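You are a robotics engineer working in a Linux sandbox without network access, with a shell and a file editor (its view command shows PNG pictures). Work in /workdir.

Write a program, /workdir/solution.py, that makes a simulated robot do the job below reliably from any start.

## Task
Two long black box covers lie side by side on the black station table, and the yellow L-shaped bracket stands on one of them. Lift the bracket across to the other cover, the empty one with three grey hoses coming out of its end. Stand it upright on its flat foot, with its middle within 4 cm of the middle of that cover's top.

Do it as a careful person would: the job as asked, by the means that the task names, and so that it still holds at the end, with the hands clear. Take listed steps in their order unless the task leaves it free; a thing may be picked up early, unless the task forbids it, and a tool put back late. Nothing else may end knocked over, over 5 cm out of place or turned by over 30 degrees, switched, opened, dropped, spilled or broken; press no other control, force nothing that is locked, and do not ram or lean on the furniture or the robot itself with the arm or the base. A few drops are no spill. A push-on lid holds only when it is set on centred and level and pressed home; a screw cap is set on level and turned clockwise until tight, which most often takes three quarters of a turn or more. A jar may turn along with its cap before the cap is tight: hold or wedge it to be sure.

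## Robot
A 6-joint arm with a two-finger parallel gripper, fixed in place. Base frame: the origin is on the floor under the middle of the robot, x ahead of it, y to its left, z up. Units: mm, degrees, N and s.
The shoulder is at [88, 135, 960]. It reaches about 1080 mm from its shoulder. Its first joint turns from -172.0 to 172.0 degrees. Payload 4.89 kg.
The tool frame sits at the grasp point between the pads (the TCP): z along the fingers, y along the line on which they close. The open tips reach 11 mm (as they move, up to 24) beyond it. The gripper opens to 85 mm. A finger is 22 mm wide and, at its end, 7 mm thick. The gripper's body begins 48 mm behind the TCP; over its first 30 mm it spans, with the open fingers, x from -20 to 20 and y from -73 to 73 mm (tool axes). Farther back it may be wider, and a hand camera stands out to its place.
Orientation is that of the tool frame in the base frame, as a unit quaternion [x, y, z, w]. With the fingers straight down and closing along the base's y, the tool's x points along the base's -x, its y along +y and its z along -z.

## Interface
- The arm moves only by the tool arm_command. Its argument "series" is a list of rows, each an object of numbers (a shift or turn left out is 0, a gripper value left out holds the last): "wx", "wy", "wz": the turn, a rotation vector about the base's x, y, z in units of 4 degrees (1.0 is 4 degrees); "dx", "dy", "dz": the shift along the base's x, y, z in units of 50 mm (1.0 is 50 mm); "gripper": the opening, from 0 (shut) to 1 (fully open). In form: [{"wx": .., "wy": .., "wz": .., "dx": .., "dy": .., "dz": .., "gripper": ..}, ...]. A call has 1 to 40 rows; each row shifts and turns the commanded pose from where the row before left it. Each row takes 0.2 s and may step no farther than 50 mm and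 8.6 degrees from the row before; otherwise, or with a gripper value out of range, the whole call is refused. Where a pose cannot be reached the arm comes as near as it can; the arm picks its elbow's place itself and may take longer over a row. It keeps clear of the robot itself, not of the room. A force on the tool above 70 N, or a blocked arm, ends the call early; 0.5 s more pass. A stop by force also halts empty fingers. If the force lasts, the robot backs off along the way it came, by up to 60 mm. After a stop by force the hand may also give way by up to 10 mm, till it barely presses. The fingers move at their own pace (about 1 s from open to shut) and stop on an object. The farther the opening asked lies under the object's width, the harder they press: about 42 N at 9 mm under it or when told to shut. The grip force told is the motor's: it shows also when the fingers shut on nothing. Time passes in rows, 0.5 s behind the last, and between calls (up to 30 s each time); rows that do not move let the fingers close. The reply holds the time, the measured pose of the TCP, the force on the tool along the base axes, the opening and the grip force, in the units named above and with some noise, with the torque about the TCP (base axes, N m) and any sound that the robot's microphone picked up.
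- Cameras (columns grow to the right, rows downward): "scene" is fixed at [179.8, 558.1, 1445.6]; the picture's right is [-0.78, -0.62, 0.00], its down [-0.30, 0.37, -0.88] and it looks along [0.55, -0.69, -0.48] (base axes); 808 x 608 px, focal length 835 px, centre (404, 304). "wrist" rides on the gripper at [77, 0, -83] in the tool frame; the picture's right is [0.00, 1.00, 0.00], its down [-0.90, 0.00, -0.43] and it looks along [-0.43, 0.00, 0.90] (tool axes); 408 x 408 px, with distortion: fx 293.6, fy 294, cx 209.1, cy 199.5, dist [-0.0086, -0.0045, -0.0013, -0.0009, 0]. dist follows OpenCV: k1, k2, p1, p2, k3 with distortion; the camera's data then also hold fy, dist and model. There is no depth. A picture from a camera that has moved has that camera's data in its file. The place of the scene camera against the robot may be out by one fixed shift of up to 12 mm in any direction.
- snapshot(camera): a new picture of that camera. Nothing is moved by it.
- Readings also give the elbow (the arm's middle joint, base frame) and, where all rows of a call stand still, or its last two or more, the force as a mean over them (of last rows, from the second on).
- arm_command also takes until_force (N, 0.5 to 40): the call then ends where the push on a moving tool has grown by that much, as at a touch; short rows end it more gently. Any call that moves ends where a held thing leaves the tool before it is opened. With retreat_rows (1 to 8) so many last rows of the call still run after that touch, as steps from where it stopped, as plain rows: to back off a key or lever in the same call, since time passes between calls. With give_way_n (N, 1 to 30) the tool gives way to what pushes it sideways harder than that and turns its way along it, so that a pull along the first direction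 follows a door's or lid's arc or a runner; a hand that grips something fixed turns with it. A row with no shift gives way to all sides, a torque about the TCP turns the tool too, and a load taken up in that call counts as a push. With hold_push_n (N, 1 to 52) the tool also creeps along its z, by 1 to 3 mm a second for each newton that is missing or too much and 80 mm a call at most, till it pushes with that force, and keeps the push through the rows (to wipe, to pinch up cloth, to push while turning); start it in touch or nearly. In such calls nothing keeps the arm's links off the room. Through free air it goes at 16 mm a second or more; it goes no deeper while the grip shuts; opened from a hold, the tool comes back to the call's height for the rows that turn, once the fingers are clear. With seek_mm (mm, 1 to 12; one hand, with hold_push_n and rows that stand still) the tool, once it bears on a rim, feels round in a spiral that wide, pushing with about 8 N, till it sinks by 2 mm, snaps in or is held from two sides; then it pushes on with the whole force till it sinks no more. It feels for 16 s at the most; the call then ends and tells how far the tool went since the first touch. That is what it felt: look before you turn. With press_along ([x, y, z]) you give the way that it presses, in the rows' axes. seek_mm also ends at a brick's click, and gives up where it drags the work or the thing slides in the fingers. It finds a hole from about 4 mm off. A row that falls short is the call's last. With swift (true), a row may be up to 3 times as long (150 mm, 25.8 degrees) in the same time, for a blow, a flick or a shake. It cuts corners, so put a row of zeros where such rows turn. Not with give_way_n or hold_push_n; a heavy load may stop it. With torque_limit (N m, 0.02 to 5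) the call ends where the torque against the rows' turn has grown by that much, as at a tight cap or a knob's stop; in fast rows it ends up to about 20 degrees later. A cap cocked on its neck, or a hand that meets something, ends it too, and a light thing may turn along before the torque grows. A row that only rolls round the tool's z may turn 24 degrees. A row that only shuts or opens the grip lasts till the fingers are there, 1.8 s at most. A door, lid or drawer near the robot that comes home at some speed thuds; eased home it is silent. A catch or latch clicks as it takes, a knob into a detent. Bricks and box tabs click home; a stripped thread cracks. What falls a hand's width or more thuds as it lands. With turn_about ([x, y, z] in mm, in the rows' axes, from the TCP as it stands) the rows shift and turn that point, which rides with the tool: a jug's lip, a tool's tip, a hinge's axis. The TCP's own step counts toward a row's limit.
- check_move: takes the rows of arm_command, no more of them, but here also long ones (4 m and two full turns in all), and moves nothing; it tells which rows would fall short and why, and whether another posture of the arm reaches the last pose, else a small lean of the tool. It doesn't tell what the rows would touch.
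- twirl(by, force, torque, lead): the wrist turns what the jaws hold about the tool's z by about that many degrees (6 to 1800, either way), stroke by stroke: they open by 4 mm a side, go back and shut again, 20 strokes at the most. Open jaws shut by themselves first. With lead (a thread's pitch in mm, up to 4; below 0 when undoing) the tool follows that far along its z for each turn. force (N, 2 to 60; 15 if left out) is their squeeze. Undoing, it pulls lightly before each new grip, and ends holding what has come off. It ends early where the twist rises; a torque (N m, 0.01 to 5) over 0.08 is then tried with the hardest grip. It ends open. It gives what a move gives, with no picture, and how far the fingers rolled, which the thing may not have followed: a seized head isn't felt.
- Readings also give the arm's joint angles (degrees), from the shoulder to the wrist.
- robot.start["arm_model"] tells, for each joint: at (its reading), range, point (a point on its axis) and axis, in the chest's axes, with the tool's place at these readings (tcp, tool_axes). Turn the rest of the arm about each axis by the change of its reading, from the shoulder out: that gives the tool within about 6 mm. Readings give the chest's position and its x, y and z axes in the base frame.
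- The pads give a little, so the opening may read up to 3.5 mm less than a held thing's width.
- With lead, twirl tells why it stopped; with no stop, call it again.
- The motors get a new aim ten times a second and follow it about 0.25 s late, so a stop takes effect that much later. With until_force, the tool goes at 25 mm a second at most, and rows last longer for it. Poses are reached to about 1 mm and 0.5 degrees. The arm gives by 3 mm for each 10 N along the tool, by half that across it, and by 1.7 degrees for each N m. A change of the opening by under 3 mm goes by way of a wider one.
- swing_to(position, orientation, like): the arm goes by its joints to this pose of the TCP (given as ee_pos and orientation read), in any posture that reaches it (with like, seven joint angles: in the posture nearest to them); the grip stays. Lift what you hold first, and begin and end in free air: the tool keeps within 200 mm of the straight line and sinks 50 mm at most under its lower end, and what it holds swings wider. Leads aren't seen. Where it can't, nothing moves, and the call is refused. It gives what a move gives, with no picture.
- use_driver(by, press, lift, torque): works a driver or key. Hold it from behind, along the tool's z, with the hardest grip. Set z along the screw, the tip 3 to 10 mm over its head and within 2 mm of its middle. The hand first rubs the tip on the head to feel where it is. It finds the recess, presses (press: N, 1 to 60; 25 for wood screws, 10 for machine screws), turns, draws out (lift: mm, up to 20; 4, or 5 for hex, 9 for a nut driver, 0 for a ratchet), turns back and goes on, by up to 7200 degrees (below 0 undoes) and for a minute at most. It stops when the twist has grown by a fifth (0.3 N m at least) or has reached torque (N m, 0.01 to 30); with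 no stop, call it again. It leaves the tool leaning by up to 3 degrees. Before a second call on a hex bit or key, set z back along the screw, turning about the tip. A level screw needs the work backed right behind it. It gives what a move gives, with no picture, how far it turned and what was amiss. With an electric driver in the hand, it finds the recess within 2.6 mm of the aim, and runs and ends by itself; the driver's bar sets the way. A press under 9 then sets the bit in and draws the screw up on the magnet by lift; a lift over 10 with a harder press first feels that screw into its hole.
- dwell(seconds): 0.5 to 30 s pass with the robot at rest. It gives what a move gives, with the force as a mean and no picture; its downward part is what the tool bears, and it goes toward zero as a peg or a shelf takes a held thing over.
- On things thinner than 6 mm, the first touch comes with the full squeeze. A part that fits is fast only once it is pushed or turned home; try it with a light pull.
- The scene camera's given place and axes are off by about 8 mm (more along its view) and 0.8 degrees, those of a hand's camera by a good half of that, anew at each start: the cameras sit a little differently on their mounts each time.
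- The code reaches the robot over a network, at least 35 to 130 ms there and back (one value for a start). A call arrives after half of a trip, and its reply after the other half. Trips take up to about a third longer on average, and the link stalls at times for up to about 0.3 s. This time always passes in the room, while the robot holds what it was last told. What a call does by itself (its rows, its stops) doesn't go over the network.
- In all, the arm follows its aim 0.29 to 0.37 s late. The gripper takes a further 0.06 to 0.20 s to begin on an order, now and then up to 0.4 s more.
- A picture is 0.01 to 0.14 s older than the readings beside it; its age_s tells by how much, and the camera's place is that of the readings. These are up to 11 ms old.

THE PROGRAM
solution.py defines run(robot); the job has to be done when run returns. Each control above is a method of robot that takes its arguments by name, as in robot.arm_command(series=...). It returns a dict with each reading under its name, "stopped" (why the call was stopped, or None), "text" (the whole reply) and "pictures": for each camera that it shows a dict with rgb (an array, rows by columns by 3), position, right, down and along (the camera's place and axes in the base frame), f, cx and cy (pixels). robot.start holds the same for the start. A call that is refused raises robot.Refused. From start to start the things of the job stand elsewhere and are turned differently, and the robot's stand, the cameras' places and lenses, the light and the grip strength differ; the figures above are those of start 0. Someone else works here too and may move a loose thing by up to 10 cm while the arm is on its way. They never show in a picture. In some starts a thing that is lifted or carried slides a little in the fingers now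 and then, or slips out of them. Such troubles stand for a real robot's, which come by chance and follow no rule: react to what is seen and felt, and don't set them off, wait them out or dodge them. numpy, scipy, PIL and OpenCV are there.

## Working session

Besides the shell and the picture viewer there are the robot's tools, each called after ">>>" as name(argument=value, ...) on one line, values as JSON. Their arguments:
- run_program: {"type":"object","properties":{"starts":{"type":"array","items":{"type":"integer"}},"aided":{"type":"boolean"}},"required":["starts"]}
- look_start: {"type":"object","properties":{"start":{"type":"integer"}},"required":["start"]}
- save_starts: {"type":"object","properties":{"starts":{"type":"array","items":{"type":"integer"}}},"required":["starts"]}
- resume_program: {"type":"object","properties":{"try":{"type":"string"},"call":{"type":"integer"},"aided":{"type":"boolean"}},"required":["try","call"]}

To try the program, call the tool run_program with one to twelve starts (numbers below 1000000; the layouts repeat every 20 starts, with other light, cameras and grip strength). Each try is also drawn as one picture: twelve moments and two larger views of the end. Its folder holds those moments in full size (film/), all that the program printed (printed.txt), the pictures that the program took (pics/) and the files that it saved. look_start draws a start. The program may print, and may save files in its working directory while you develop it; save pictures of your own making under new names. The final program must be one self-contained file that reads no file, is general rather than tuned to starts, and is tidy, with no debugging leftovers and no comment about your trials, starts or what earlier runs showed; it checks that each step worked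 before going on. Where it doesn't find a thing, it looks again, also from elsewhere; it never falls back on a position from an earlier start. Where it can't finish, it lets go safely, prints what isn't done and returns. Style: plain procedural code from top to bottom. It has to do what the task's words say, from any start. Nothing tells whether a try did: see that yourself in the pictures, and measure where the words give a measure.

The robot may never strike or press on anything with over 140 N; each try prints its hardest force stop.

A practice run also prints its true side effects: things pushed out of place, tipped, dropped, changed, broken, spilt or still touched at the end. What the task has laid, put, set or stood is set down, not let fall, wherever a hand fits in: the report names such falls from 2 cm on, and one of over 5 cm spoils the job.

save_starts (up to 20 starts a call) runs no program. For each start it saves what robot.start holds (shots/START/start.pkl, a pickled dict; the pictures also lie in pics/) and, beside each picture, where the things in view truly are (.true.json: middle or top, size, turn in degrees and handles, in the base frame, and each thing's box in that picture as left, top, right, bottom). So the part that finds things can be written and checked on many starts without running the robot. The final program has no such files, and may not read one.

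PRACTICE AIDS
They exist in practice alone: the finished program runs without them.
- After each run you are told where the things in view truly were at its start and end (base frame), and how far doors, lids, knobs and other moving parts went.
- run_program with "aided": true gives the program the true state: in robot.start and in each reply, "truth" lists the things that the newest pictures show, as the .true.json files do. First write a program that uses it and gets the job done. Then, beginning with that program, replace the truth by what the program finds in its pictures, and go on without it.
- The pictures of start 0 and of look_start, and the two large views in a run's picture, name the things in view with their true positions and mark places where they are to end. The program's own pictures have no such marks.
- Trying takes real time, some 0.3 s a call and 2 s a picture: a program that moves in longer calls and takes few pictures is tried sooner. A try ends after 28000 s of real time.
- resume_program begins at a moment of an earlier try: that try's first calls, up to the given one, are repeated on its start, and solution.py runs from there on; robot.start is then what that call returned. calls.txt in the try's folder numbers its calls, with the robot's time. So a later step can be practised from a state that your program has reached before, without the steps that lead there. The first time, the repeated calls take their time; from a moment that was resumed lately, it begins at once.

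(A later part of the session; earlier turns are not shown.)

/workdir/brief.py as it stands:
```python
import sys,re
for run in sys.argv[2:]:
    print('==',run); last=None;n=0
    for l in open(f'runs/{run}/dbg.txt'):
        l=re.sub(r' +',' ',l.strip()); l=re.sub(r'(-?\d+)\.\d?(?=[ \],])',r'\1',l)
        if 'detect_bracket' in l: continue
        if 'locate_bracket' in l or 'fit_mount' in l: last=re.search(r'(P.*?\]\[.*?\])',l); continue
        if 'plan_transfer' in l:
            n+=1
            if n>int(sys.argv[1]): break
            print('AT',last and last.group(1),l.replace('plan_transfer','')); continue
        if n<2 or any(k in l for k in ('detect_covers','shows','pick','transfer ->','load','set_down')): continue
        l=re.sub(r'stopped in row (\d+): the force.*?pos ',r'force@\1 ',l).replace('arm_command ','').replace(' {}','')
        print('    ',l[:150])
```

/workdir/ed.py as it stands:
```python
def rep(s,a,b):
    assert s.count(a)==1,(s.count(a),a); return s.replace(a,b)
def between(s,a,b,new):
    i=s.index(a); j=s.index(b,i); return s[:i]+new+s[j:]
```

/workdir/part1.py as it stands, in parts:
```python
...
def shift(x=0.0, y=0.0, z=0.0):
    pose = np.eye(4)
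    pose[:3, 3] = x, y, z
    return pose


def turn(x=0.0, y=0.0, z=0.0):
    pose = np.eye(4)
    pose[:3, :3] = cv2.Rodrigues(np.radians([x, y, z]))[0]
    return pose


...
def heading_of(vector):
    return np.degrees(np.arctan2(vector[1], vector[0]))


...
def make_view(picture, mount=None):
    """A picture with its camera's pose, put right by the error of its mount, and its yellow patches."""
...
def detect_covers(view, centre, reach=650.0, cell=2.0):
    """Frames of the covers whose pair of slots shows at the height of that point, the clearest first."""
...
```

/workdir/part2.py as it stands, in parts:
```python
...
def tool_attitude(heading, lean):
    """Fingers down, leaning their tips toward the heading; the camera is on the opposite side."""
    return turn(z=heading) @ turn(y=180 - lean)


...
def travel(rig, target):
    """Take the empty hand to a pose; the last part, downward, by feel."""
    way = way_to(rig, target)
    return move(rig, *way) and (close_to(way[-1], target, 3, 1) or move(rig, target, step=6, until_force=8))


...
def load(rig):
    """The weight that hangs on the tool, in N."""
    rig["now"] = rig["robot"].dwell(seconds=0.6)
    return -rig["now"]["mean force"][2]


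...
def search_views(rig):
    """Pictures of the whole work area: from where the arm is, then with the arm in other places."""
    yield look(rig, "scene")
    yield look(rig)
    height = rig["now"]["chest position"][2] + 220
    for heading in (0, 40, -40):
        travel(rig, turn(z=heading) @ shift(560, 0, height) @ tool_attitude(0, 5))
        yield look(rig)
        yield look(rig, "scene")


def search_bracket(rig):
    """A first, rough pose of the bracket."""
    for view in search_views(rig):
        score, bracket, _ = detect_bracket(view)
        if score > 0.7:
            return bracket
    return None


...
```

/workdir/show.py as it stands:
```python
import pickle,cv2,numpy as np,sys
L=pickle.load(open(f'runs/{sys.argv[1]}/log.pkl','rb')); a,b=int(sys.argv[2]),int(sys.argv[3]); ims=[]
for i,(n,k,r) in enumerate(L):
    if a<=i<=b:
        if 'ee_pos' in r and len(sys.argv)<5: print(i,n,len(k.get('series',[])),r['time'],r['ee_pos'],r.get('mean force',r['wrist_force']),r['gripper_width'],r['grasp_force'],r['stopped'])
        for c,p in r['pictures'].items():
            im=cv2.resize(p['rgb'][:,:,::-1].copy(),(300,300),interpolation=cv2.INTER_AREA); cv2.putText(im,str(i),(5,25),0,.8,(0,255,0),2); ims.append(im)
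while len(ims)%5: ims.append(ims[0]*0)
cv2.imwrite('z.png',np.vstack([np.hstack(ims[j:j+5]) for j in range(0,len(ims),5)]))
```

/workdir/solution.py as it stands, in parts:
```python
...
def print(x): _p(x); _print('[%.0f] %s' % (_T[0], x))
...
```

>>> run_program(starts=[112,113,114,115,116,117,118,119,123,126,127,129])

```text
start 112: the program ran to its end; ended at 66 s after 55 calls; force stops 0; side effects: none; picture: runs/011_start112/film.png
truly, at the start (base frame, mm): yellow bracket middle [331.0, 421.0, 928.0], turned 47.0 degrees; right black cover top [686.0, 643.0, 880.0], turned 45.0 degrees
truly, at the end (base frame, mm): yellow bracket middle [687.0, 644.0, 928.0], turned 46.0 degrees; right black cover top [686.0, 643.0, 880.0], turned 45.0 degrees; top chuck jaw middle [480.0, 694.0, 849.0], slid to 0.0 (shut 0.0, open 12.0); left chuck jaw middle [462.0, 675.0, 804.0], slid to 0.0 (shut 0.0, open 12.0); right chuck jaw middle [499.0, 713.0, 804.0], slid to 0.0 (shut 0.0, open 12.0)
truly, parts that move: top chuck jaw slides from 0 (shut) to 12 (open) mm: 0 at the start, 0 to 0 on the way, 0 at the end; right chuck jaw slides from 0 (shut) to 12 (open) mm: 0 at the start, 0 to 0 on the way, 0 at the end; left chuck jaw slides from 0 (shut) to 12 (open) mm: 0 at the start, 0 to 0 on the way, 0 at the end
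[25] Looking again: the bracket does not show where it was.
[65] Done: the bracket stands 0 mm from the middle of the other cover.

start 113: the program ran to its end; ended at 63 s after 48 calls; force stops 0; side effects: none; picture: runs/011_start113/film.png
truly, at the start (base frame, mm): yellow bracket middle [331.0, 465.0, 928.0], turned -29.0 degrees; right black cover top [686.0, 643.0, 880.0], turned 45.0 degrees; white nylon block middle [733.0, 285.0, 758.0], turned 47.0 degrees; parts pallet middle [568.0, 33.0, 765.0], turned 45.0 degrees; brass spigot middle [590.0, 11.0, 783.0], turned 45.0 degrees; steel spigot middle [639.0, -37.0, 783.0], turned 45.0 degrees
truly, at the end (base frame, mm): yellow bracket middle [687.0, 643.0, 928.0], turned 45.0 degrees; right black cover top [686.0, 643.0, 880.0], turned 45.0 degrees; top chuck jaw middle [480.0, 694.0, 849.0], slid to 0.0 (shut 0.0, open 12.0); left chuck jaw middle [462.0, 675.0, 804.0], slid to 0.0 (shut 0.0, open 12.0); right chuck jaw middle [499.0, 713.0, 804.0], slid to 0.0 (shut 0.0, open 12.0)
truly, parts that move: top chuck jaw slides from 0 (shut) to 12 (open) mm: 0 at the start, 0 to 0 on the way, 0 at the end; left chuck jaw slides from 0 (shut) to 12 (open) mm: 0 at the start, 0 to 0 on the way, 0 at the end; right chuck jaw slides from 0 (shut) to 12 (open) mm: 0 at the start, 0 to 0 on the way, 0 at the end
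[62] Done: the bracket stands 2 mm from the middle of the other cover.

start 114: the program ran to its end; ended at 77 s after 67 calls; force stops 0; side effects: none; picture: runs/011_start114/film.png
truly, at the start (base frame, mm): yellow bracket middle [621.0, 122.0, 928.0], turned 55.0 degrees; right black cover top [990.0, 20.0, 880.0], turned 0.0 degrees
truly, at the end (base frame, mm): yellow bracket middle [991.0, 19.0, 928.0], turned 0.0 degrees; right black cover top [990.0, 20.0, 880.0], turned 0.0 degrees; top chuck jaw middle [880.0, 201.0, 849.0], slid to 0.0 (shut 0.0, open 12.0); left chuck jaw middle [854.0, 201.0, 804.0], slid to 0.0 (shut 0.0, open 12.0); right chuck jaw middle [907.0, 201.0, 804.0], slid to 0.0 (shut 0.0, open 12.0)
truly, parts that move: top chuck jaw slides from 0 (shut) to 12 (open) mm: 0 at the start, 0 to 0 on the way, 0 at the end; left chuck jaw slides from 0 (shut) to 12 (open) mm: 0 at the start, 0 to 0 on the way, 0 at the end; right chuck jaw slides from 0 (shut) to 12 (open) mm: 0 at the start, 0 to 0 on the way, 0 at the end
[30] Looking again: the bracket does not show where it was.
[77] Done: the bracket stands 0 mm from the middle of the other cover.

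start 115: the program ran to its end; ended at 69 s after 50 calls; force stops 0; side effects: none; picture: runs/011_start115/film.png
truly, at the start (base frame, mm): yellow bracket middle [638.0, 140.0, 928.0], turned -79.0 degrees; right black cover top [990.0, -30.0, 880.0], turned 0.0 degrees; brass spigot middle [475.0, -410.0, 783.0], turned 0.0 degrees; parts pallet middle [475.0, -378.0, 765.0], turned 0.0 degrees; brass spigot middle [403.0, -410.0, 783.0], turned 0.0 degrees; steel spigot middle [331.0, -410.0, 783.0], turned 0.0 degrees; steel spigot middle [475.0, -478.0, 783.0], turned 0.0 degrees; steel spigot middle [403.0, -478.0, 783.0], turned 0.0 degrees; steel spigot middle [331.0, -478.0, 783.0], turned 0.0 degrees; hand brush middle [241.0, -520.0, 789.0], turned 90.0 degrees
truly, at the end (base frame, mm): yellow bracket middle [993.0, -33.0, 928.0], turned 1.0 degrees; right black cover top [990.0, -30.0, 880.0], turned 0.0 degrees; top chuck jaw middle [880.0, 151.0, 849.0], slid to 0.0 (shut 0.0, open 12.0); left chuck jaw middle [854.0, 151.0, 804.0], slid to 0.0 (shut 0.0, open 12.0); right chuck jaw middle [907.0, 151.0, 804.0], slid to 0.0 (shut 0.0, open 12.0)
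truly, parts that move: top chuck jaw slides from 0 (shut) to 12 (open) mm: 0 at the start, 0 to 0 on the way, 0 at the end; left chuck jaw slides from 0 (shut) to 12 (open) mm: 0 at the start, 0 to 0 on the way, 0 at the end; right chuck jaw slides from 0 (shut) to 12 (open) mm: 0 at the start, 0 to 0 on the way, 0 at the end
[68] Done: the bracket stands 3 mm from the middle of the other cover.

start 116: the program ran to its end; ended at 63 s after 48 calls; force stops 0; side effects: none; picture: runs/011_start116/film.png
truly, at the start (base frame, mm): yellow bracket middle [629.0, 188.0, 928.0], turned 176.0 degrees; right black cover top [990.0, 20.0, 880.0], turned 0.0 degrees
truly, at the end (base frame, mm): yellow bracket middle [992.0, 19.0, 928.0], turned 180.0 degrees; right black cover top [990.0, 20.0, 880.0], turned 0.0 degrees; top chuck jaw middle [880.0, 201.0, 849.0], slid to 0.0 (shut 0.0, open 12.0); left chuck jaw middle [854.0, 201.0, 804.0], slid to 0.0 (shut 0.0, open 12.0); right chuck jaw middle [907.0, 201.0, 804.0], slid to 0.0 (shut 0.0, open 12.0)
truly, parts that move: top chuck jaw slides from 0 (shut) to 12 (open) mm: 0 at the start, 0 to 0 on the way, 0 at the end; left chuck jaw slides from 0 (shut) to 12 (open) mm: 0 at the start, 0 to 0 on the way, 0 at the end; right chuck jaw slides from 0 (shut) to 12 (open) mm: 0 at the start, 0 to 0 on the way, 0 at the end
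[63] Done: the bracket stands 1 mm from the middle of the other cover.

start 117: the program ran to its end; ended at 60 s after 46 calls; force stops 0; side effects: none; picture: runs/011_start117/film.png
truly, at the start (base frame, mm): yellow bracket middle [305.0, 490.0, 928.0], turned 73.0 degrees; right black cover top [686.0, 643.0, 880.0], turned 45.0 degrees; top chuck jaw middle [480.0, 694.0, 849.0], slid to 0.0 (shut 0.0, open 12.0)
truly, at the end (base frame, mm): yellow bracket middle [687.0, 645.0, 928.0], turned 46.0 degrees; right black cover top [686.0, 643.0, 880.0], turned 45.0 degrees; top chuck jaw middle [480.0, 694.0, 849.0], slid to 0.0 (shut 0.0, open 12.0); left chuck jaw middle [462.0, 675.0, 804.0], slid to 0.0 (shut 0.0, open 12.0); right chuck jaw middle [499.0, 712.0, 804.0], slid to 0.0 (shut 0.0, open 12.0)
truly, parts that move: top chuck jaw slides from 0 (shut) to 12 (open) mm: 0 at the start, 0 to 0 on the way, 0 at the end; left chuck jaw slides from 0 (shut) to 12 (open) mm: 0 at the start, 0 to 0 on the way, 0 at the end; right chuck jaw slides from 0 (shut) to 12 (open) mm: 0 at the start, 0 to 0 on the way, 0 at the end
[60] Done: the bracket stands 2 mm from the middle of the other cover.

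start 118: the program ran to its end; ended at 63 s after 48 calls; force stops 0; side effects: none; picture: runs/011_start118/film.png
truly, at the start (base frame, mm): yellow bracket middle [638.0, 108.0, 928.0], turned 106.0 degrees; right black cover top [990.0, -30.0, 880.0], turned 0.0 degrees; top chuck jaw middle [880.0, 151.0, 849.0], slid to 0.0 (shut 0.0, open 12.0)
truly, at the end (base frame, mm): yellow bracket middle [991.0, -30.0, 928.0], turned -180.0 degrees; right black cover top [990.0, -30.0, 880.0], turned 0.0 degrees; top chuck jaw middle [880.0, 151.0, 849.0], slid to 0.0 (shut 0.0, open 12.0); left chuck jaw middle [854.0, 151.0, 804.0], slid to 0.0 (shut 0.0, open 12.0); right chuck jaw middle [907.0, 151.0, 804.0], slid to 0.0 (shut 0.0, open 12.0)
truly, parts that move: top chuck jaw slides from 0 (shut) to 12 (open) mm: 0 at the start, 0 to 0 on the way, 0 at the end; left chuck jaw slides from 0 (shut) to 12 (open) mm: 0 at the start, 0 to 0 on the way, 0 at the end; right chuck jaw slides from 0 (shut) to 12 (open) mm: 0 at the start, 0 to 0 on the way, 0 at the end
[63] Done: the bracket stands 1 mm from the middle of the other cover.

start 119: the program ran to its end; ended at 79 s after 53 calls; force stops 0; side effects: none; picture: runs/011_start119/film.png
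truly, at the start (base frame, mm): yellow bracket middle [484.0, -313.0, 928.0], turned 139.0 degrees; right black cover top [644.0, -686.0, 880.0], turned -45.0 degrees; brass spigot middle [11.0, -590.0, 783.0], turned -45.0 degrees; brass spigot middle [-40.0, -540.0, 783.0], turned -45.0 degrees; parts pallet middle [33.0, -568.0, 765.0], turned -45.0 degrees; steel spigot middle [-37.0, -639.0, 783.0], turned -45.0 degrees; steel spigot middle [-88.0, -588.0, 783.0], turned -45.0 degrees; steel spigot middle [-91.0, -489.0, 783.0], turned -45.0 degrees; steel spigot middle [-139.0, -537.0, 783.0], turned -45.0 degrees
truly, at the end (base frame, mm): yellow bracket middle [642.0, -686.0, 928.0], turned 134.0 degrees; right black cover top [644.0, -686.0, 880.0], turned -45.0 degrees; top chuck jaw middle [694.0, -480.0, 849.0], slid to 0.0 (shut 0.0, open 12.0); left chuck jaw middle [676.0, -461.0, 804.0], slid to 0.0 (shut 0.0, open 12.0); right chuck jaw middle [713.0, -499.0, 804.0], slid to 0.0 (shut 0.0, open 12.0)
truly, parts that move: top chuck jaw slides from 0 (shut) to 12 (open) mm: 0 at the start, 0 to 0 on the way, 0 at the end; left chuck jaw slides from 0 (shut) to 12 (open) mm: 0 at the start, 0 to 0 on the way, 0 at the end; right chuck jaw slides from 0 (shut) to 12 (open) mm: 0 at the start, 0 to 0 on the way, 0 at the end
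[79] Done: the bracket stands 1 mm from the middle of the other cover.

start 123: the program ran to its end; ended at 72 s after 58 calls; force stops 0; side effects: none; picture: runs/011_start123/film.png
truly, at the start (base frame, mm): yellow bracket middle [668.0, 136.0, 928.0], turned 114.0 degrees; right black cover top [1040.0, 20.0, 880.0], turned 0.0 degrees; brass spigot middle [525.0, -360.0, 783.0], turned 0.0 degrees; parts pallet middle [525.0, -328.0, 765.0], turned 0.0 degrees; brass spigot middle [453.0, -360.0, 783.0], turned 0.0 degrees; steel spigot middle [525.0, -428.0, 783.0], turned 0.0 degrees; steel spigot middle [381.0, -360.0, 783.0], turned 0.0 degrees; steel spigot middle [453.0, -428.0, 783.0], turned 0.0 degrees
truly, at the end (base frame, mm): yellow bracket middle [1041.0, 21.0, 928.0], turned 180.0 degrees; right black cover top [1040.0, 20.0, 880.0], turned 0.0 degrees; top chuck jaw middle [930.0, 201.0, 849.0], slid to 0.0 (shut 0.0, open 12.0); left chuck jaw middle [904.0, 201.0, 804.0], slid to 0.0 (shut 0.0, open 12.0); right chuck jaw middle [957.0, 201.0, 804.0], slid to 0.0 (shut 0.0, open 12.0)
truly, parts that move: top chuck jaw slides from 0 (shut) to 12 (open) mm: 0 at the start, 0 to 0 on the way, 0 at the end; left chuck jaw slides from 0 (shut) to 12 (open) mm: 0 at the start, 0 to 0 on the way, 0 at the end; right chuck jaw slides from 0 (shut) to 12 (open) mm: 0 at the start, 0 to 0 on the way, 0 at the end
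[72] Done: the bracket stands 0 mm from the middle of the other cover.

start 126: the program ran to its end; ended at 112 s after 113 calls; force stops 0; side effects: none; picture: runs/011_start126/film.png
truly, at the start (base frame, mm): yellow bracket middle [652.0, 60.0, 928.0], turned 19.0 degrees; right black cover top [1040.0, -30.0, 880.0], turned 0.0 degrees
truly, at the end (base frame, mm): yellow bracket middle [1042.0, -28.0, 928.0], turned 0.0 degrees; right black cover top [1040.0, -30.0, 880.0], turned 0.0 degrees; top chuck jaw middle [930.0, 151.0, 849.0], slid to 0.0 (shut 0.0, open 12.0); left chuck jaw middle [904.0, 151.0, 804.0], slid to 0.0 (shut 0.0, open 12.0); right chuck jaw middle [957.0, 151.0, 804.0], slid to 0.0 (shut 0.0, open 12.0)
truly, parts that move: top chuck jaw slides from 0 (shut) to 12 (open) mm: 0 at the start, 0 to 0 on the way, 0 at the end; left chuck jaw slides from 0 (shut) to 12 (open) mm: 0 at the start, 0 to 0 on the way, 0 at the end; right chuck jaw slides from 0 (shut) to 12 (open) mm: 0 at the start, 0 to 0 on the way, 0 at the end
[26] Looking again: the bracket does not show where it was.
[65] Looking again: the bracket moved in the fingers and was put back down.
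[112] Done: the bracket stands 1 mm from the middle of the other cover.

start 127: the program ran to its end; ended at 66 s after 56 calls; force stops 0; side effects: none; picture: runs/011_start127/film.png
truly, at the start (base frame, mm): yellow bracket middle [644.0, 98.0, 928.0], turned -123.0 degrees; right black cover top [1040.0, -30.0, 880.0], turned 0.0 degrees; parts pallet middle [525.0, -378.0, 765.0], turned 0.0 degrees; brass spigot middle [525.0, -410.0, 783.0], turned 0.0 degrees; brass spigot middle [453.0, -410.0, 783.0], turned 0.0 degrees
truly, at the end (base frame, mm): yellow bracket middle [1037.0, -34.0, 928.0], turned -178.0 degrees; right black cover top [1040.0, -30.0, 880.0], turned 0.0 degrees; top chuck jaw middle [930.0, 151.0, 849.0], slid to 0.0 (shut 0.0, open 12.0); left chuck jaw middle [904.0, 151.0, 804.0], slid to 0.0 (shut 0.0, open 12.0); right chuck jaw middle [957.0, 151.0, 804.0], slid to 0.0 (shut 0.0, open 12.0)
truly, parts that move: top chuck jaw slides from 0 (shut) to 12 (open) mm: 0 at the start, 0 to 0 on the way, 0 at the end; left chuck jaw slides from 0 (shut) to 12 (open) mm: 0 at the start, 0 to 0 on the way, 0 at the end; right chuck jaw slides from 0 (shut) to 12 (open) mm: 0 at the start, 0 to 0 on the way, 0 at the end
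[66] Done: the bracket stands 4 mm from the middle of the other cover.

start 129: the program ran to its end; ended at 76 s after 74 calls; force stops 0; side effects: none; picture: runs/011_start129/film.png
truly, at the start (base frame, mm): yellow bracket middle [657.0, 122.0, 928.0], turned 143.0 degrees; right black cover top [1040.0, -30.0, 880.0], turned 0.0 degrees
truly, at the end (base frame, mm): yellow bracket middle [1037.0, -33.0, 928.0], turned 180.0 degrees; right black cover top [1040.0, -30.0, 880.0], turned 0.0 degrees; top chuck jaw middle [930.0, 151.0, 849.0], slid to 0.0 (shut 0.0, open 12.0); left chuck jaw middle [904.0, 151.0, 804.0], slid to 0.0 (shut 0.0, open 12.0); right chuck jaw middle [957.0, 151.0, 804.0], slid to 0.0 (shut 0.0, open 12.0)
truly, parts that move: top chuck jaw slides from 0 (shut) to 12 (open) mm: 0 at the start, 0 to 0 on the way, 0 at the end; left chuck jaw slides from 0 (shut) to 12 (open) mm: 0 at the start, 0 to 0 on the way, 0 at the end; right chuck jaw slides from 0 (shut) to 12 (open) mm: 0 at the start, 0 to 0 on the way, 0 at the end
[31] Looking again: the bracket does not show where it was.
[76] Done: the bracket stands 4 mm from the middle of the other cover.
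```

```bash
cd /workdir && python brief.py 5 011_start126 | cut -c1-140; grep -v shows runs/011_start119/dbg.txt | cut -c1-110 | tail -14
cat part1.py part2.py > solution.py
python - <<'E'
import ast,re,collections
src=open('solution.py').read(); t=ast.parse(src)
uses=collections.Counter(n.id for n in ast.walk(t) if isinstance(n,ast.Name) and isinstance(n.ctx,ast.Load))
defs=[n.name for n in t.body if isinstance(n,ast.FunctionDef)]+[x.id for n in t.body if isinstance(n,ast.Assign) for x in n.targets]+[a.asname or a.name for n in t.body if isinstance(n,(ast.Import,ast.ImportFrom)) for a in n.names]
print('unused:',[d for d in defs if not uses[d]])
import builtins
stores={n.id for n in ast.walk(t) if isinstance(n,ast.Name) and isinstance(n.ctx,ast.Store)}|{a.arg for a in ast.walk(t) if isinstance(a,ast.arg)}|{n.name for n in ast.walk(t) if isinstance(n,(ast.FunctionDef,ast.ExceptHandler))}
print('undefined:',[u for u in uses if u not in stores and u not in defs and not hasattr(builtins,u)])
for f in t.body:
    if isinstance(f,ast.FunctionDef):
        st={n.id for n in ast.walk(f) if isinstance(n,ast.Name) and isinstance(n.ctx,ast.Store)}|{a.arg for a in ast.walk(f) if isinstance(a,ast.arg)}|{n.name for n in ast.walk(f) if isinstance(n,(ast.FunctionDef,ast.ExceptHandler)) and n is not f and n.name}
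        ld={n.id for n in ast.walk(f) if isinstance(n,ast.Name) and isinstance(n.ctx,ast.Load)}
        if st-ld-{'_'}: print(f.name,'unused locals',st-ld-{'_'})
        if st&set(defs): print(f.name,'shadows',st&set(defs))
        bad=[u for u in ld if u not in st and u not in defs and not hasattr(builtins,u)]
        if bad: print(f.name,'undefined',bad)
print(len(src.splitlines()),max(map(len,src.splitlines())),re.findall(r'(?i)open\(|pickle|debug|practice|truth|trial',src))
E
```

```text
== 011_start126
AT P[652 61 881][19 0 0 ] [20]  -> (P[-3 31 59][180 25 180], P[1041 -28 881][0 0 0])
AT P[643 -17 881][16 0 0] [37]  -> (P[-3 31 59][180 25 180], P[1041 -28 881][0 0 0])
     [55] detect_grip -> P[ -1 29 101 ][ 179 24 -179]
     [55] detect_grip -> P[ -1 29 100][ 179 24 -179]
     [61] #65 force@7 [632, 9, 982] w=19 F=[-0, 0, -5]
     Looking again: the bracket moved in the fingers and was put back down.
AT P[642 -18 880][16 -0 0] [71]  -> (P[-3 31 59][180 25 180], P[1041 -28 881][0 0 0])
     [86] detect_grip -> P[-3 30 57 ][-179 25 179]
     [91] detect_grip -> P[-3 30 56][-179 25 179]
     [96] #103 force@8 [1037, 2, 939] w=21 F=[-0, 0, -4]
     Done: the bracket stands 1 mm from the middle of the other cover.
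  [36.6] plan_transfer -> (P[ 0.7 31.  54.7][  0.  15. 180.], P[ 642.4 -685.6  880.9][134.   0.   0.])
  [51.4] pick -> None
  [54.3] load -> 6.52
  [54.3] detect_grip -> P[ 0.9 31.4 52.3][  0.1  15.  180. ]
  [59.2] detect_grip -> P[ 0.9 31.2 52.2][   0.1   15.1 -180. ]
  [64.2] #43 arm_command stopped in row 7: the force on the tool changed by as much as was asked; the commande
  [65.3] load -> 5.39
  [67.9] load -> 0.69
  [67.9] set_down -> None
  [67.9] transfer -> None
  [69.1] load -> 0.56
  [74.2] detect_bracket -> (1.00, P[ 641.6 -686.   882.5][133.8  -0.   -0.1], .)
  [74.2] locate_bracket -> P[ 641.6 -686.   882.5][133.8  -0.   -0.1]
Done: the bracket stands 1 mm from the middle of the other cover.
unused: ['run']
undefined: []
864 118 []
```

```bash
cd /workdir && head -16 runs/011_start119/dbg.txt | cut -c1-130; grep -h fit_mount runs/0{07,09,11}_*/dbg.txt | awk '{print $4}' | tr -d '(,' | sort | tr '\n' ' '; python show.py 011_start119 0 16 q; python -c "
import cv2; im=cv2.imread('z.png'); cv2.imwrite('z.png',cv2.resize(im,None,fx=.8,fy=.8,interpolation=cv2.INTER_AREA))"
```

```text
  [0.0] detect_bracket -> (0.95, P[ 502.6 -332.7  866.5][140.1   0.1   0.1], .)
  [4.7] detect_bracket -> (1.00, P[ 471.3 -315.9  887.9][138.1  -0.9   1.3], .)
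  [9.6] detect_bracket -> (0.98, P[ 495.  -318.5  886.6][138.3   0.2   0. ], .)
  [13.1] detect_bracket -> (0.98, P[ 482.  -323.8  887.1][138.2  -0.    0.3], .)
  [13.1] fit_mount -> (0.97, P[ 483.3 -312.4  880.9][138.4  -0.1   0. ], P[ 3.9 -4.1  5.5][0.4 1.1 0.6])
  [13.1] detect_covers -> (P[ 386.2 -421.6  880.9][-44.   0.   0.], P[  98.  -599.2  880.9][-44.   0.   0.])
  [13.1] detect_covers -> (P[ 365.6 -415.   880.9][-46.   0.   0.])
  [18.5] detect_covers -> ()
  [18.5] detect_covers -> (P[ 381.2 -416.9  880.9][-42.   0.   0.])
  [23.5] detect_covers -> ()
  [23.5] detect_covers -> (P[ 386.2 -421.6  880.9][-44.   0.   0.], P[ 671.1 -699.5  880.9][-44.   0.   0.])
  [32.8] detect_covers -> (P[ 642.4 -685.6  880.9][-46.   0.   0.])
  [36.6] detect_covers -> (P[ 367.8 -415.6  880.9][-46.   0.   0.])
  [36.6] plan_transfer -> (P[ 0.7 31.  54.7][  0.  15. 180.], P[ 642.4 -685.6  880.9][134.   0.   0.])
  [42.3] shows -> True
  [45.0] shows -> True
0.79 0.86 0.87 0.90 0.91 0.92 0.92 0.94 0.94 0.94 0.94 0.95 0.95 0.95 0.96 0.96 0.96 0.97 0.97 0.97 0.98 0.98 0.98 0.99 0.99 0.99 0.99 0.99 0.99 0.99 0.99 0.99 1.00 1.00 
```

View /workdir/z.png

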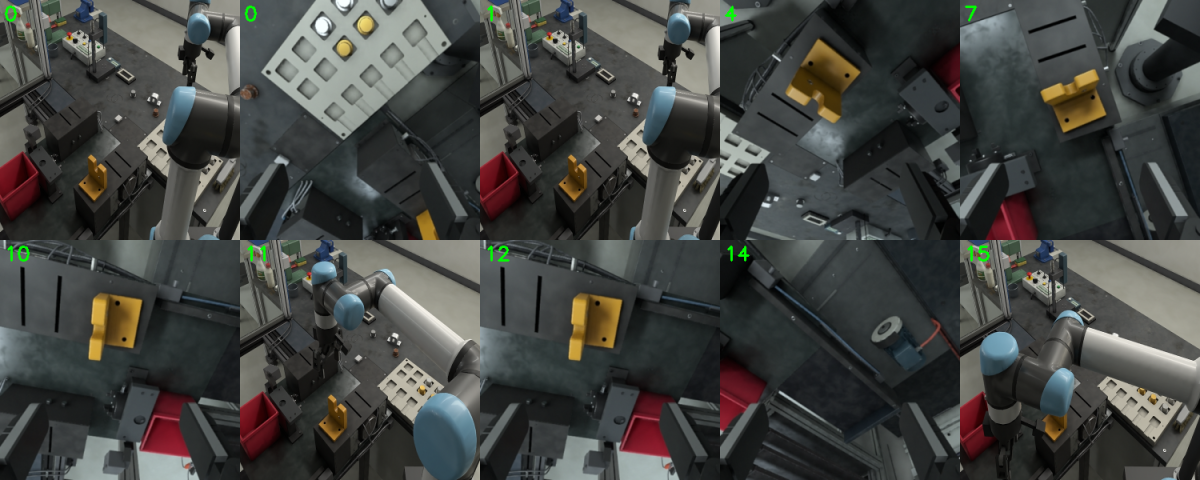

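```bash
cd /workdir && python - <<'E'
from ed import *
s=open('part2.py').read()
s=rep(s,'''    height = rig["now"]["chest position"][2] + 220
    for heading in (0, 40, -40):
        travel(rig, turn(z=heading) @ shift(560, 0, height) @ tool_attitude(0, 5))
''','''    heading, height = heading_of(rig["now"]["ee_pos"]), rig["now"]["chest position"][2] + 220
    for swing in (0, 40, -40):
        travel(rig, turn(z=heading + swing) @ shift(560, 0, height) @ tool_attitude(0, 5))
''')
s=rep(s,'''    for view in search_views(rig):
        for rough in detect_covers(''','''    first_view = make_view(rig["robot"].start["pictures"]["scene"])
    for view in itertools.chain([first_view], search_views(rig)):
        for rough in detect_covers(''')
open('part2.py','w').write(s)
E
cat part1.py part2.py > solution.py; python -c "exec(open('solution.py').read())"; grep -c DEBUG solution.py; md5sum solution.py
```

```text
0
012c9f23f707a62cba28a0903b51e0af  solution.py
```

>>> run_program(starts=[2000,2001,2002,2003,2004,2005,2006,2007,2008,2009])

```text
start 2000: the program ran to its end; ended at 64 s after 47 calls; force stops 0; side effects: none; picture: runs/012_start2000/film.png
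truly, at the start (base frame, mm): yellow bracket middle [569.0, 107.0, 928.0], turned 102.0 degrees; right black cover top [990.0, -30.0, 880.0], turned 0.0 degrees
truly, at the end (base frame, mm): yellow bracket middle [991.0, -31.0, 928.0], turned -180.0 degrees; right black cover top [990.0, -30.0, 880.0], turned 0.0 degrees; top chuck jaw middle [880.0, 151.0, 849.0], slid to 0.0 (shut 0.0, open 12.0); left chuck jaw middle [854.0, 151.0, 804.0], slid to 0.0 (shut 0.0, open 12.0); right chuck jaw middle [907.0, 151.0, 804.0], slid to 0.0 (shut 0.0, open 12.0)
truly, parts that move: top chuck jaw slides from 0 (shut) to 12 (open) mm: 0 at the start, 0 to 0 on the way, 0 at the end; left chuck jaw slides from 0 (shut) to 12 (open) mm: 0 at the start, 0 to 0 on the way, 0 at the end; right chuck jaw slides from 0 (shut) to 12 (open) mm: 0 at the start, 0 to 0 on the way, 0 at the end
solution.py:830: UserWarning: Gimbal lock detected. Setting third angle to zero since it is not possible to uniquely determine all angles.
  plan = plan_transfer(rig, bracket)
Done: the bracket stands 0 mm from the middle of the other cover.

start 2001: the program ran to its end; ended at 64 s after 49 calls; force stops 0; side effects: none; picture: runs/012_start2001/film.png
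truly, at the start (base frame, mm): yellow bracket middle [498.0, -310.0, 928.0], turned -93.0 degrees; right black cover top [644.0, -686.0, 880.0], turned -45.0 degrees
truly, at the end (base frame, mm): yellow bracket middle [643.0, -686.0, 928.0], turned -45.0 degrees; right black cover top [644.0, -686.0, 880.0], turned -45.0 degrees; top chuck jaw middle [694.0, -480.0, 849.0], slid to 0.0 (shut 0.0, open 12.0); left chuck jaw middle [676.0, -461.0, 804.0], slid to 0.0 (shut 0.0, open 12.0); right chuck jaw middle [713.0, -499.0, 804.0], slid to 0.0 (shut 0.0, open 12.0)
truly, parts that move: top chuck jaw slides from 0 (shut) to 12 (open) mm: 0 at the start, 0 to 0 on the way, 0 at the end; left chuck jaw slides from 0 (shut) to 12 (open) mm: 0 at the start, 0 to 0 on the way, 0 at the end; right chuck jaw slides from 0 (shut) to 12 (open) mm: 0 at the start, 0 to 0 on the way, 0 at the end
solution.py:830: UserWarning: Gimbal lock detected. Setting third angle to zero since it is not possible to uniquely determine all angles.
  plan = plan_transfer(rig, bracket)
Done: the bracket stands 1 mm from the middle of the other cover.

start 2002: the program ran to its end; ended at 62 s after 45 calls; force stops 0; side effects: none; picture: runs/012_start2002/film.png
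truly, at the start (base frame, mm): yellow bracket middle [630.0, 126.0, 928.0], turned 13.0 degrees; right black cover top [990.0, 20.0, 880.0], turned 0.0 degrees
truly, at the end (base frame, mm): yellow bracket middle [990.0, 20.0, 928.0], turned 0.0 degrees; right black cover top [990.0, 20.0, 880.0], turned 0.0 degrees; top chuck jaw middle [880.0, 201.0, 849.0], slid to 0.0 (shut 0.0, open 12.0); left chuck jaw middle [854.0, 201.0, 804.0], slid to 0.0 (shut 0.0, open 12.0); right chuck jaw middle [907.0, 201.0, 804.0], slid to 0.0 (shut 0.0, open 12.0)
truly, parts that move: top chuck jaw slides from 0 (shut) to 12 (open) mm: 0 at the start, 0 to 0 on the way, 0 at the end; left chuck jaw slides from 0 (shut) to 12 (open) mm: 0 at the start, 0 to 0 on the way, 0 at the end; right chuck jaw slides from 0 (shut) to 12 (open) mm: 0 at the start, 0 to 0 on the way, 0 at the end
solution.py:830: UserWarning: Gimbal lock detected. Setting third angle to zero since it is not possible to uniquely determine all angles.
  plan = plan_transfer(rig, bracket)
Done: the bracket stands 1 mm from the middle of the other cover.

start 2003: the program ran to its end; ended at 67 s after 55 calls; force stops 0; side effects: none; picture: runs/012_start2003/film.png
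truly, at the start (base frame, mm): yellow bracket middle [668.0, 136.0, 928.0], turned 114.0 degrees; right black cover top [1040.0, 20.0, 880.0], turned 0.0 degrees; brass spigot middle [525.0, -360.0, 783.0], turned 0.0 degrees; parts pallet middle [525.0, -328.0, 765.0], turned 0.0 degrees; brass spigot middle [453.0, -360.0, 783.0], turned 0.0 degrees; steel spigot middle [525.0, -428.0, 783.0], turned 0.0 degrees; steel spigot middle [453.0, -428.0, 783.0], turned 0.0 degrees; steel spigot middle [381.0, -360.0, 783.0], turned 0.0 degrees
truly, at the end (base frame, mm): yellow bracket middle [1041.0, 19.0, 928.0], turned 180.0 degrees; right black cover top [1040.0, 20.0, 880.0], turned 0.0 degrees; top chuck jaw middle [930.0, 201.0, 849.0], slid to 0.0 (shut 0.0, open 12.0); left chuck jaw middle [904.0, 201.0, 804.0], slid to 0.0 (shut 0.0, open 12.0); right chuck jaw middle [957.0, 201.0, 804.0], slid to 0.0 (shut 0.0, open 12.0)
truly, parts that move: top chuck jaw slides from 0 (shut) to 12 (open) mm: 0 at the start, 0 to 0 on the way, 0 at the end; left chuck jaw slides from 0 (shut) to 12 (open) mm: 0 at the start, 0 to 0 on the way, 0 at the end; right chuck jaw slides from 0 (shut) to 12 (open) mm: 0 at the start, 0 to 0 on the way, 0 at the end
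solution.py:830: UserWarning: Gimbal lock detected. Setting third angle to zero since it is not possible to uniquely determine all angles.
  plan = plan_transfer(rig, bracket)
Done: the bracket stands 0 mm from the middle of the other cover.

start 2004: the program ran to its end; ended at 80 s after 62 calls; force stops 0; side effects: none; picture: runs/012_start2004/film.png
truly, at the start (base frame, mm): yellow bracket middle [581.0, 89.0, 928.0], turned -86.0 degrees; right black cover top [990.0, -30.0, 880.0], turned 0.0 degrees
truly, at the end (base frame, mm): yellow bracket middle [992.0, -31.0, 928.0], turned -1.0 degrees; right black cover top [990.0, -30.0, 880.0], turned 0.0 degrees; top chuck jaw middle [880.0, 151.0, 849.0], slid to 0.0 (shut 0.0, open 12.0); left chuck jaw middle [854.0, 151.0, 804.0], slid to 0.0 (shut 0.0, open 12.0); right chuck jaw middle [907.0, 151.0, 804.0], slid to 0.0 (shut 0.0, open 12.0)
truly, parts that move: top chuck jaw slides from 0 (shut) to 12 (open) mm: 0 at the start, 0 to 0 on the way, 0 at the end; left chuck jaw slides from 0 (shut) to 12 (open) mm: 0 at the start, 0 to 0 on the way, 0 at the end; right chuck jaw slides from 0 (shut) to 12 (open) mm: 0 at the start, 0 to 0 on the way, 0 at the end
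solution.py:830: UserWarning: Gimbal lock detected. Setting third angle to zero since it is not possible to uniquely determine all angles.
  plan = plan_transfer(rig, bracket)
Looking again: the bracket does not show where it was.
Done: the bracket stands 1 mm from the middle of the other cover.

start 2005: the program ran to its end; ended at 75 s after 62 calls; force stops 0; side effects: none; picture: runs/012_start2005/film.png
truly, at the start (base frame, mm): yellow bracket middle [453.0, -312.0, 928.0], turned -180.0 degrees; right black cover top [644.0, -686.0, 880.0], turned -45.0 degrees; brass spigot middle [11.0, -590.0, 783.0], turned -45.0 degrees; brass spigot middle [-40.0, -540.0, 783.0], turned -45.0 degrees; steel spigot middle [-37.0, -639.0, 783.0], turned -45.0 degrees; parts pallet middle [33.0, -568.0, 765.0], turned -45.0 degrees; steel spigot middle [-88.0, -588.0, 783.0], turned -45.0 degrees; steel spigot middle [-91.0, -489.0, 783.0], turned -45.0 degrees; steel spigot middle [-139.0, -537.0, 783.0], turned -45.0 degrees
truly, at the end (base frame, mm): yellow bracket middle [643.0, -685.0, 928.0], turned 137.0 degrees; right black cover top [644.0, -686.0, 880.0], turned -45.0 degrees; top chuck jaw middle [694.0, -480.0, 849.0], slid to 0.0 (shut 0.0, open 12.0); left chuck jaw middle [676.0, -461.0, 804.0], slid to 0.0 (shut 0.0, open 12.0); right chuck jaw middle [713.0, -499.0, 804.0], slid to 0.0 (shut 0.0, open 12.0)
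truly, parts that move: top chuck jaw slides from 0 (shut) to 12 (open) mm: 0 at the start, 0 to 0 on the way, 0 at the end; left chuck jaw slides from 0 (shut) to 12 (open) mm: 0 at the start, 0 to 0 on the way, 0 at the end; right chuck jaw slides from 0 (shut) to 12 (open) mm: 0 at the start, 0 to 0 on the way, 0 at the end
solution.py:830: UserWarning: Gimbal lock detected. Setting third angle to zero since it is not possible to uniquely determine all angles.
  plan = plan_transfer(rig, bracket)
Looking again: the bracket does not show where it was.
Done: the bracket stands 2 mm from the middle of the other cover.

start 2006: the program ran to its end; ended at 66 s after 49 calls; force stops 0; side effects: none; picture: runs/012_start2006/film.png
truly, at the start (base frame, mm): yellow bracket middle [652.0, 60.0, 928.0], turned 19.0 degrees; right black cover top [1040.0, -30.0, 880.0], turned 0.0 degrees; steel spigot middle [381.0, -410.0, 783.0], turned 0.0 degrees; brass spigot middle [453.0, -410.0, 783.0], turned 0.0 degrees; hand brush middle [291.0, -520.0, 789.0], turned 90.0 degrees; steel spigot middle [381.0, -478.0, 783.0], turned 0.0 degrees; brass spigot middle [525.0, -410.0, 783.0], turned 0.0 degrees; steel spigot middle [453.0, -478.0, 783.0], turned 0.0 degrees; parts pallet middle [525.0, -378.0, 765.0], turned 0.0 degrees
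truly, at the end (base frame, mm): yellow bracket middle [1038.0, -29.0, 928.0], turned 0.0 degrees; right black cover top [1040.0, -30.0, 880.0], turned 0.0 degrees; top chuck jaw middle [930.0, 151.0, 849.0], slid to 0.0 (shut 0.0, open 12.0); left chuck jaw middle [904.0, 151.0, 804.0], slid to 0.0 (shut 0.0, open 12.0); right chuck jaw middle [957.0, 151.0, 804.0], slid to 0.0 (shut 0.0, open 12.0)
truly, parts that move: top chuck jaw slides from 0 (shut) to 12 (open) mm: 0 at the start, 0 to 0 on the way, 0 at the end; left chuck jaw slides from 0 (shut) to 12 (open) mm: 0 at the start, 0 to 0 on the way, 0 at the end; right chuck jaw slides from 0 (shut) to 12 (open) mm: 0 at the start, 0 to 0 on the way, 0 at the end
solution.py:830: UserWarning: Gimbal lock detected. Setting third angle to zero since it is not possible to uniquely determine all angles.
  plan = plan_transfer(rig, bracket)
Done: the bracket stands 1 mm from the middle of the other cover.

start 2007: the program ran to its end; ended at 72 s after 75 calls; force stops 0; side effects: none; picture: runs/012_start2007/film.png
truly, at the start (base frame, mm): yellow bracket middle [644.0, 98.0, 928.0], turned -123.0 degrees; right black cover top [1040.0, -30.0, 880.0], turned 0.0 degrees
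truly, at the end (base frame, mm): yellow bracket middle [1038.0, -32.0, 928.0], turned 180.0 degrees; right black cover top [1040.0, -30.0, 880.0], turned 0.0 degrees; top chuck jaw middle [930.0, 151.0, 849.0], slid to 0.0 (shut 0.0, open 12.0); left chuck jaw middle [904.0, 151.0, 804.0], slid to 0.0 (shut 0.0, open 12.0); right chuck jaw middle [957.0, 151.0, 804.0], slid to 0.0 (shut 0.0, open 12.0)
truly, parts that move: top chuck jaw slides from 0 (shut) to 12 (open) mm: 0 at the start, 0 to 0 on the way, 0 at the end; left chuck jaw slides from 0 (shut) to 12 (open) mm: 0 at the start, 0 to 0 on the way, 0 at the end; right chuck jaw slides from 0 (shut) to 12 (open) mm: 0 at the start, 0 to 0 on the way, 0 at the end
solution.py:830: UserWarning: Gimbal lock detected. Setting third angle to zero since it is not possible to uniquely determine all angles.
  plan = plan_transfer(rig, bracket)
Looking again: the bracket does not show where it was.
Done: the bracket stands 2 mm from the middle of the other cover.

start 2008: the program ran to its end; ended at 108 s after 83 calls; force stops 0; side effects: none; picture: runs/012_start2008/film.png
truly, at the start (base frame, mm): yellow bracket middle [597.0, 88.0, 928.0], turned 27.0 degrees; right black cover top [990.0, -30.0, 880.0], turned 0.0 degrees
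truly, at the end (base frame, mm): yellow bracket middle [992.0, -32.0, 928.0], turned 1.0 degrees; right black cover top [990.0, -30.0, 880.0], turned 0.0 degrees; top chuck jaw middle [880.0, 151.0, 849.0], slid to 0.0 (shut 0.0, open 12.0); left chuck jaw middle [854.0, 151.0, 804.0], slid to 0.0 (shut 0.0, open 12.0); right chuck jaw middle [907.0, 151.0, 804.0], slid to 0.0 (shut 0.0, open 12.0)
truly, parts that move: top chuck jaw slides from 0 (shut) to 12 (open) mm: 0 at the start, 0 to 0 on the way, 0 at the end; left chuck jaw slides from 0 (shut) to 12 (open) mm: 0 at the start, 0 to 0 on the way, 0 at the end; right chuck jaw slides from 0 (shut) to 12 (open) mm: 0 at the start, 0 to 0 on the way, 0 at the end
solution.py:830: UserWarning: Gimbal lock detected. Setting third angle to zero since it is not possible to uniquely determine all angles.
  plan = plan_transfer(rig, bracket)
Done: the bracket stands 2 mm from the middle of the other cover.

start 2009: the program ran to its end; ended at 87 s after 78 calls; force stops 0; side effects: none; picture: runs/012_start2009/film.png
truly, at the start (base frame, mm): yellow bracket middle [657.0, 122.0, 928.0], turned 143.0 degrees; right black cover top [1040.0, -30.0, 880.0], turned 0.0 degrees; brass spigot middle [525.0, -410.0, 783.0], turned 0.0 degrees; brass spigot middle [453.0, -410.0, 783.0], turned 0.0 degrees; parts pallet middle [525.0, -378.0, 765.0], turned 0.0 degrees
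truly, at the end (base frame, mm): yellow bracket middle [1040.0, -30.0, 928.0], turned 0.0 degrees; right black cover top [1040.0, -30.0, 880.0], turned 0.0 degrees; top chuck jaw middle [930.0, 151.0, 849.0], slid to 0.0 (shut 0.0, open 12.0); left chuck jaw middle [904.0, 151.0, 804.0], slid to 0.0 (shut 0.0, open 12.0); right chuck jaw middle [957.0, 151.0, 804.0], slid to 0.0 (shut 0.0, open 12.0)
truly, parts that move: top chuck jaw slides from 0 (shut) to 12 (open) mm: 0 at the start, 0 to 0 on the way, 0 at the end; left chuck jaw slides from 0 (shut) to 12 (open) mm: 0 at the start, 0 to 0 on the way, 0 at the end; right chuck jaw slides from 0 (shut) to 12 (open) mm: 0 at the start, 0 to 0 on the way, 0 at the end
solution.py:830: UserWarning: Gimbal lock detected. Setting third angle to zero since it is not possible to uniquely determine all angles.
  plan = plan_transfer(rig, bracket)
Looking again: the hand was stopped on its way to the bracket.
Done: the bracket stands 1 mm from the middle of the other cover.
```

```bash
cd /workdir && ls runs/012_start2008 runs/012_start2008/pics | tr '\n' ' ' | cut -c1-900; echo; awk '{printf "%s:%s:%s ",$1,$2,substr($4,1,3)}' runs/012_start2008/calls.txt; echo; awk '{printf "%s:%s:%s ",$1,$2,substr($4,1,3)}' runs/012_start2009/calls.txt; echo
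cat > pv.py <<'E'
import sys,glob,cv2,json,numpy as np
ims=[]
fs=sorted(glob.glob(f'runs/{sys.argv[1]}/pics/*.png'))[int(sys.argv[2]):int(sys.argv[3])]
for f in fs:
    im=cv2.resize(cv2.imread(f),(230,230),interpolation=cv2.INTER_AREA); n=f.split('/')[-1][:3]; cv2.putText(im,n,(5,22),0,.7,(0,255,0),2); ims.append(im)
    try: print(n,np.round(json.load(open(f[:-4]+'.json'))['position']),end='; ')
    except Exception as e: pass
while len(ims)%6: ims.append(ims[0]*0)
cv2.imwrite(sys.argv[4],np.vstack([np.hstack(ims[j:j+6]) for j in range(0,len(ims),6)]))
E
python pv.py 012_start2008 0 24 z.png; echo; python pv.py 012_start2009 6 18 z2.png
```

```text
runs/012_start2008: calls.txt film film.png pics printed.txt solution.py  runs/012_start2008/pics: 000_scene.json 000_scene.png 000_wrist.json 000_wrist.png 001_scene.json 001_scene.png 004_wrist.json 004_wrist.png 008_wrist.json 008_wrist.png 011_wrist.json 011_wrist.png 015_wrist.json 015_wrist.png 019_wrist.json 019_wrist.png 030_wrist.json 030_wrist.png 032_wrist.json 032_wrist.png 035_wrist.json 035_wrist.png 040_wrist.json 040_wrist.png 042_wrist.json 042_wrist.png 057_wrist.json 057_wrist.png 068_wrist.json 068_wrist.png 070_wrist.json 070_wrist.png 073_wrist.json 073_wrist.png 078_wrist.json 078_wrist.png 080_wrist.json 080_wrist.png 096_wrist.json 096_wrist.png 100_wrist.json 100_wrist.png 

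1:0.1:sna 2:0.5:che 3:3.5:arm 4:3.6:sna 5:4.0:che 6:8.6:arm 7:8.7:sna 8:9.1:che 9:12.2:arm 10:12.4:sna 11:13.7:che 12:17.3:arm 13:17.4:sna 14:17.9:che 15:21.2:arm 16:21.3:sna 17:22.5:che 18:22.6:che 19:22.7:che 20:22.8:che 21:22.9:che 22:23.1:che 23:23.1:che 24:25.1:arm 25:27.5:arm 26:27.6:sna 27:30.2:arm 28:30.3:sna 29:34.3:arm 30:34.4:sna 31:36.4:arm 32:38.2:arm 33:39.4:dwe 34:39.5:sna 35:44.4:arm 36:44.5:sna 37:46.7:arm 38:46.8:che 39:50.0:arm 40:51.4:arm 41:52.6:dwe 42:54.0:arm 43:55.2:dwe 44:56.4:dwe 45:59.2:arm 46:61.6:arm 47:61.7:sna 48:62.4:che 49:62.5:che 50:62.6:che 51:62.7:che 52:62.8:che 53:62.9:che 54:63.1:che 55:64.5:arm 56:69.8:arm 57:69.9:sna 58:72.6:arm 59:72.7:sna 60:76.7:arm 61:76.8:sna 62:78.8:arm 63:80.5:arm 64:81.8:dwe 65:81.9:sna 66:83.8:arm 67:83.9:sna 68:85.8:arm 69:85.9:che 70:87.5:arm 71:89.5:arm 72:90.7:dwe 73:92.1:arm 74:93.3:dwe 75:94.7:arm 76:95.9:dwe 77:97.1:dwe 78:100.3:arm 79:102.8:arm 80:102.9:sna 81:103.2:che 82:107.7:arm 83:107.9:sna 
1:0.1:sna 2:0.4:che 3:3.9:arm 4:4.0:sna 5:4.2:che 6:9.3:arm 7:9.3:sna 8:9.6:che 9:13.1:arm 10:13.2:sna 11:14.4:che 12:18.5:arm 13:18.6:sna 14:18.9:che 15:23.0:arm 16:23.1:sna 17:24.2:che 18:24.3:che 19:24.3:che 20:24.4:che 21:24.4:che 22:24.5:che 23:24.5:che 24:24.6:che 25:24.6:che 26:24.7:che 27:24.8:che 28:24.8:che 29:24.9:che 30:26.8:arm 31:29.9:arm 32:29.9:sna 33:32.5:arm 34:32.5:sna 35:36.3:arm 36:36.3:sna 37:37.6:arm 38:40.0:arm 39:40.0:sna 40:40.8:che 41:40.8:che 42:40.9:che 43:40.9:che 44:41.0:che 45:41.0:che 46:41.0:che 47:41.1:che 48:41.1:che 49:41.2:che 50:41.2:che 51:41.3:che 52:41.4:che 53:42.7:arm 54:48.8:arm 55:48.8:sna 56:51.4:arm 57:51.4:sna 58:55.4:arm 59:55.4:sna 60:57.3:arm 61:59.0:arm 62:60.2:dwe 63:60.2:sna 64:66.6:arm 65:66.7:sna 66:66.8:che 67:69.3:arm 68:71.1:arm 69:72.3:dwe 70:73.6:arm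 71:74.7:dwe 72:75.9:dwe 73:78.6:arm 74:80.9:arm 75:81.0:sna 76:81.2:che 77:86.7:arm 78:86.8:sna 
000 [ 282.  386. 1640.]; 000 [ 482. -184. 1267.]; 001 [ 282.  386. 1640.]; 004 [ 514.  200. 1252.]; 008 [ 611.  129. 1291.]; 011 [ 504.   78. 1268.]; 015 [ 797.  -21. 1171.]; 019 [ 579.  -27. 1255.]; 030 [ 472.   60. 1094.]; 032 [ 480.   67. 1062.]; 035 [495.  75. 997.]; 040 [ 496.   74. 1041.]; 042 [8.920e+02 1.000e+00 1.044e+03]; 057 [ 825.   -0. 1094.]; 068 [ 882.    8. 1074.]; 070 [ 898.    8. 1044.]; 073 [925.   8. 983.]; 078 [ 924.    7. 1030.]; 080 [ 880.    5. 1032.]; 096 [ 840.   -2. 1129.]; 100 [ 719.  -22. 1224.]; 
015 [ 862.  -45. 1164.]; 019 [ 645.  -30. 1248.]; 036 [ 520.  186. 1068.]; 038 [ 530.  178. 1038.]; 041 [555. 159. 981.]; 044 [ 519.  189. 1082.]; 062 [ 761.    4. 1071.]; 064 [ 751.   13. 1042.]; 067 [726.  30. 982.]; 071 [ 727.   31. 1024.]; 074 [ 939.   -2. 1022.]; 086 [ 887.   -0. 1080.]; 
```

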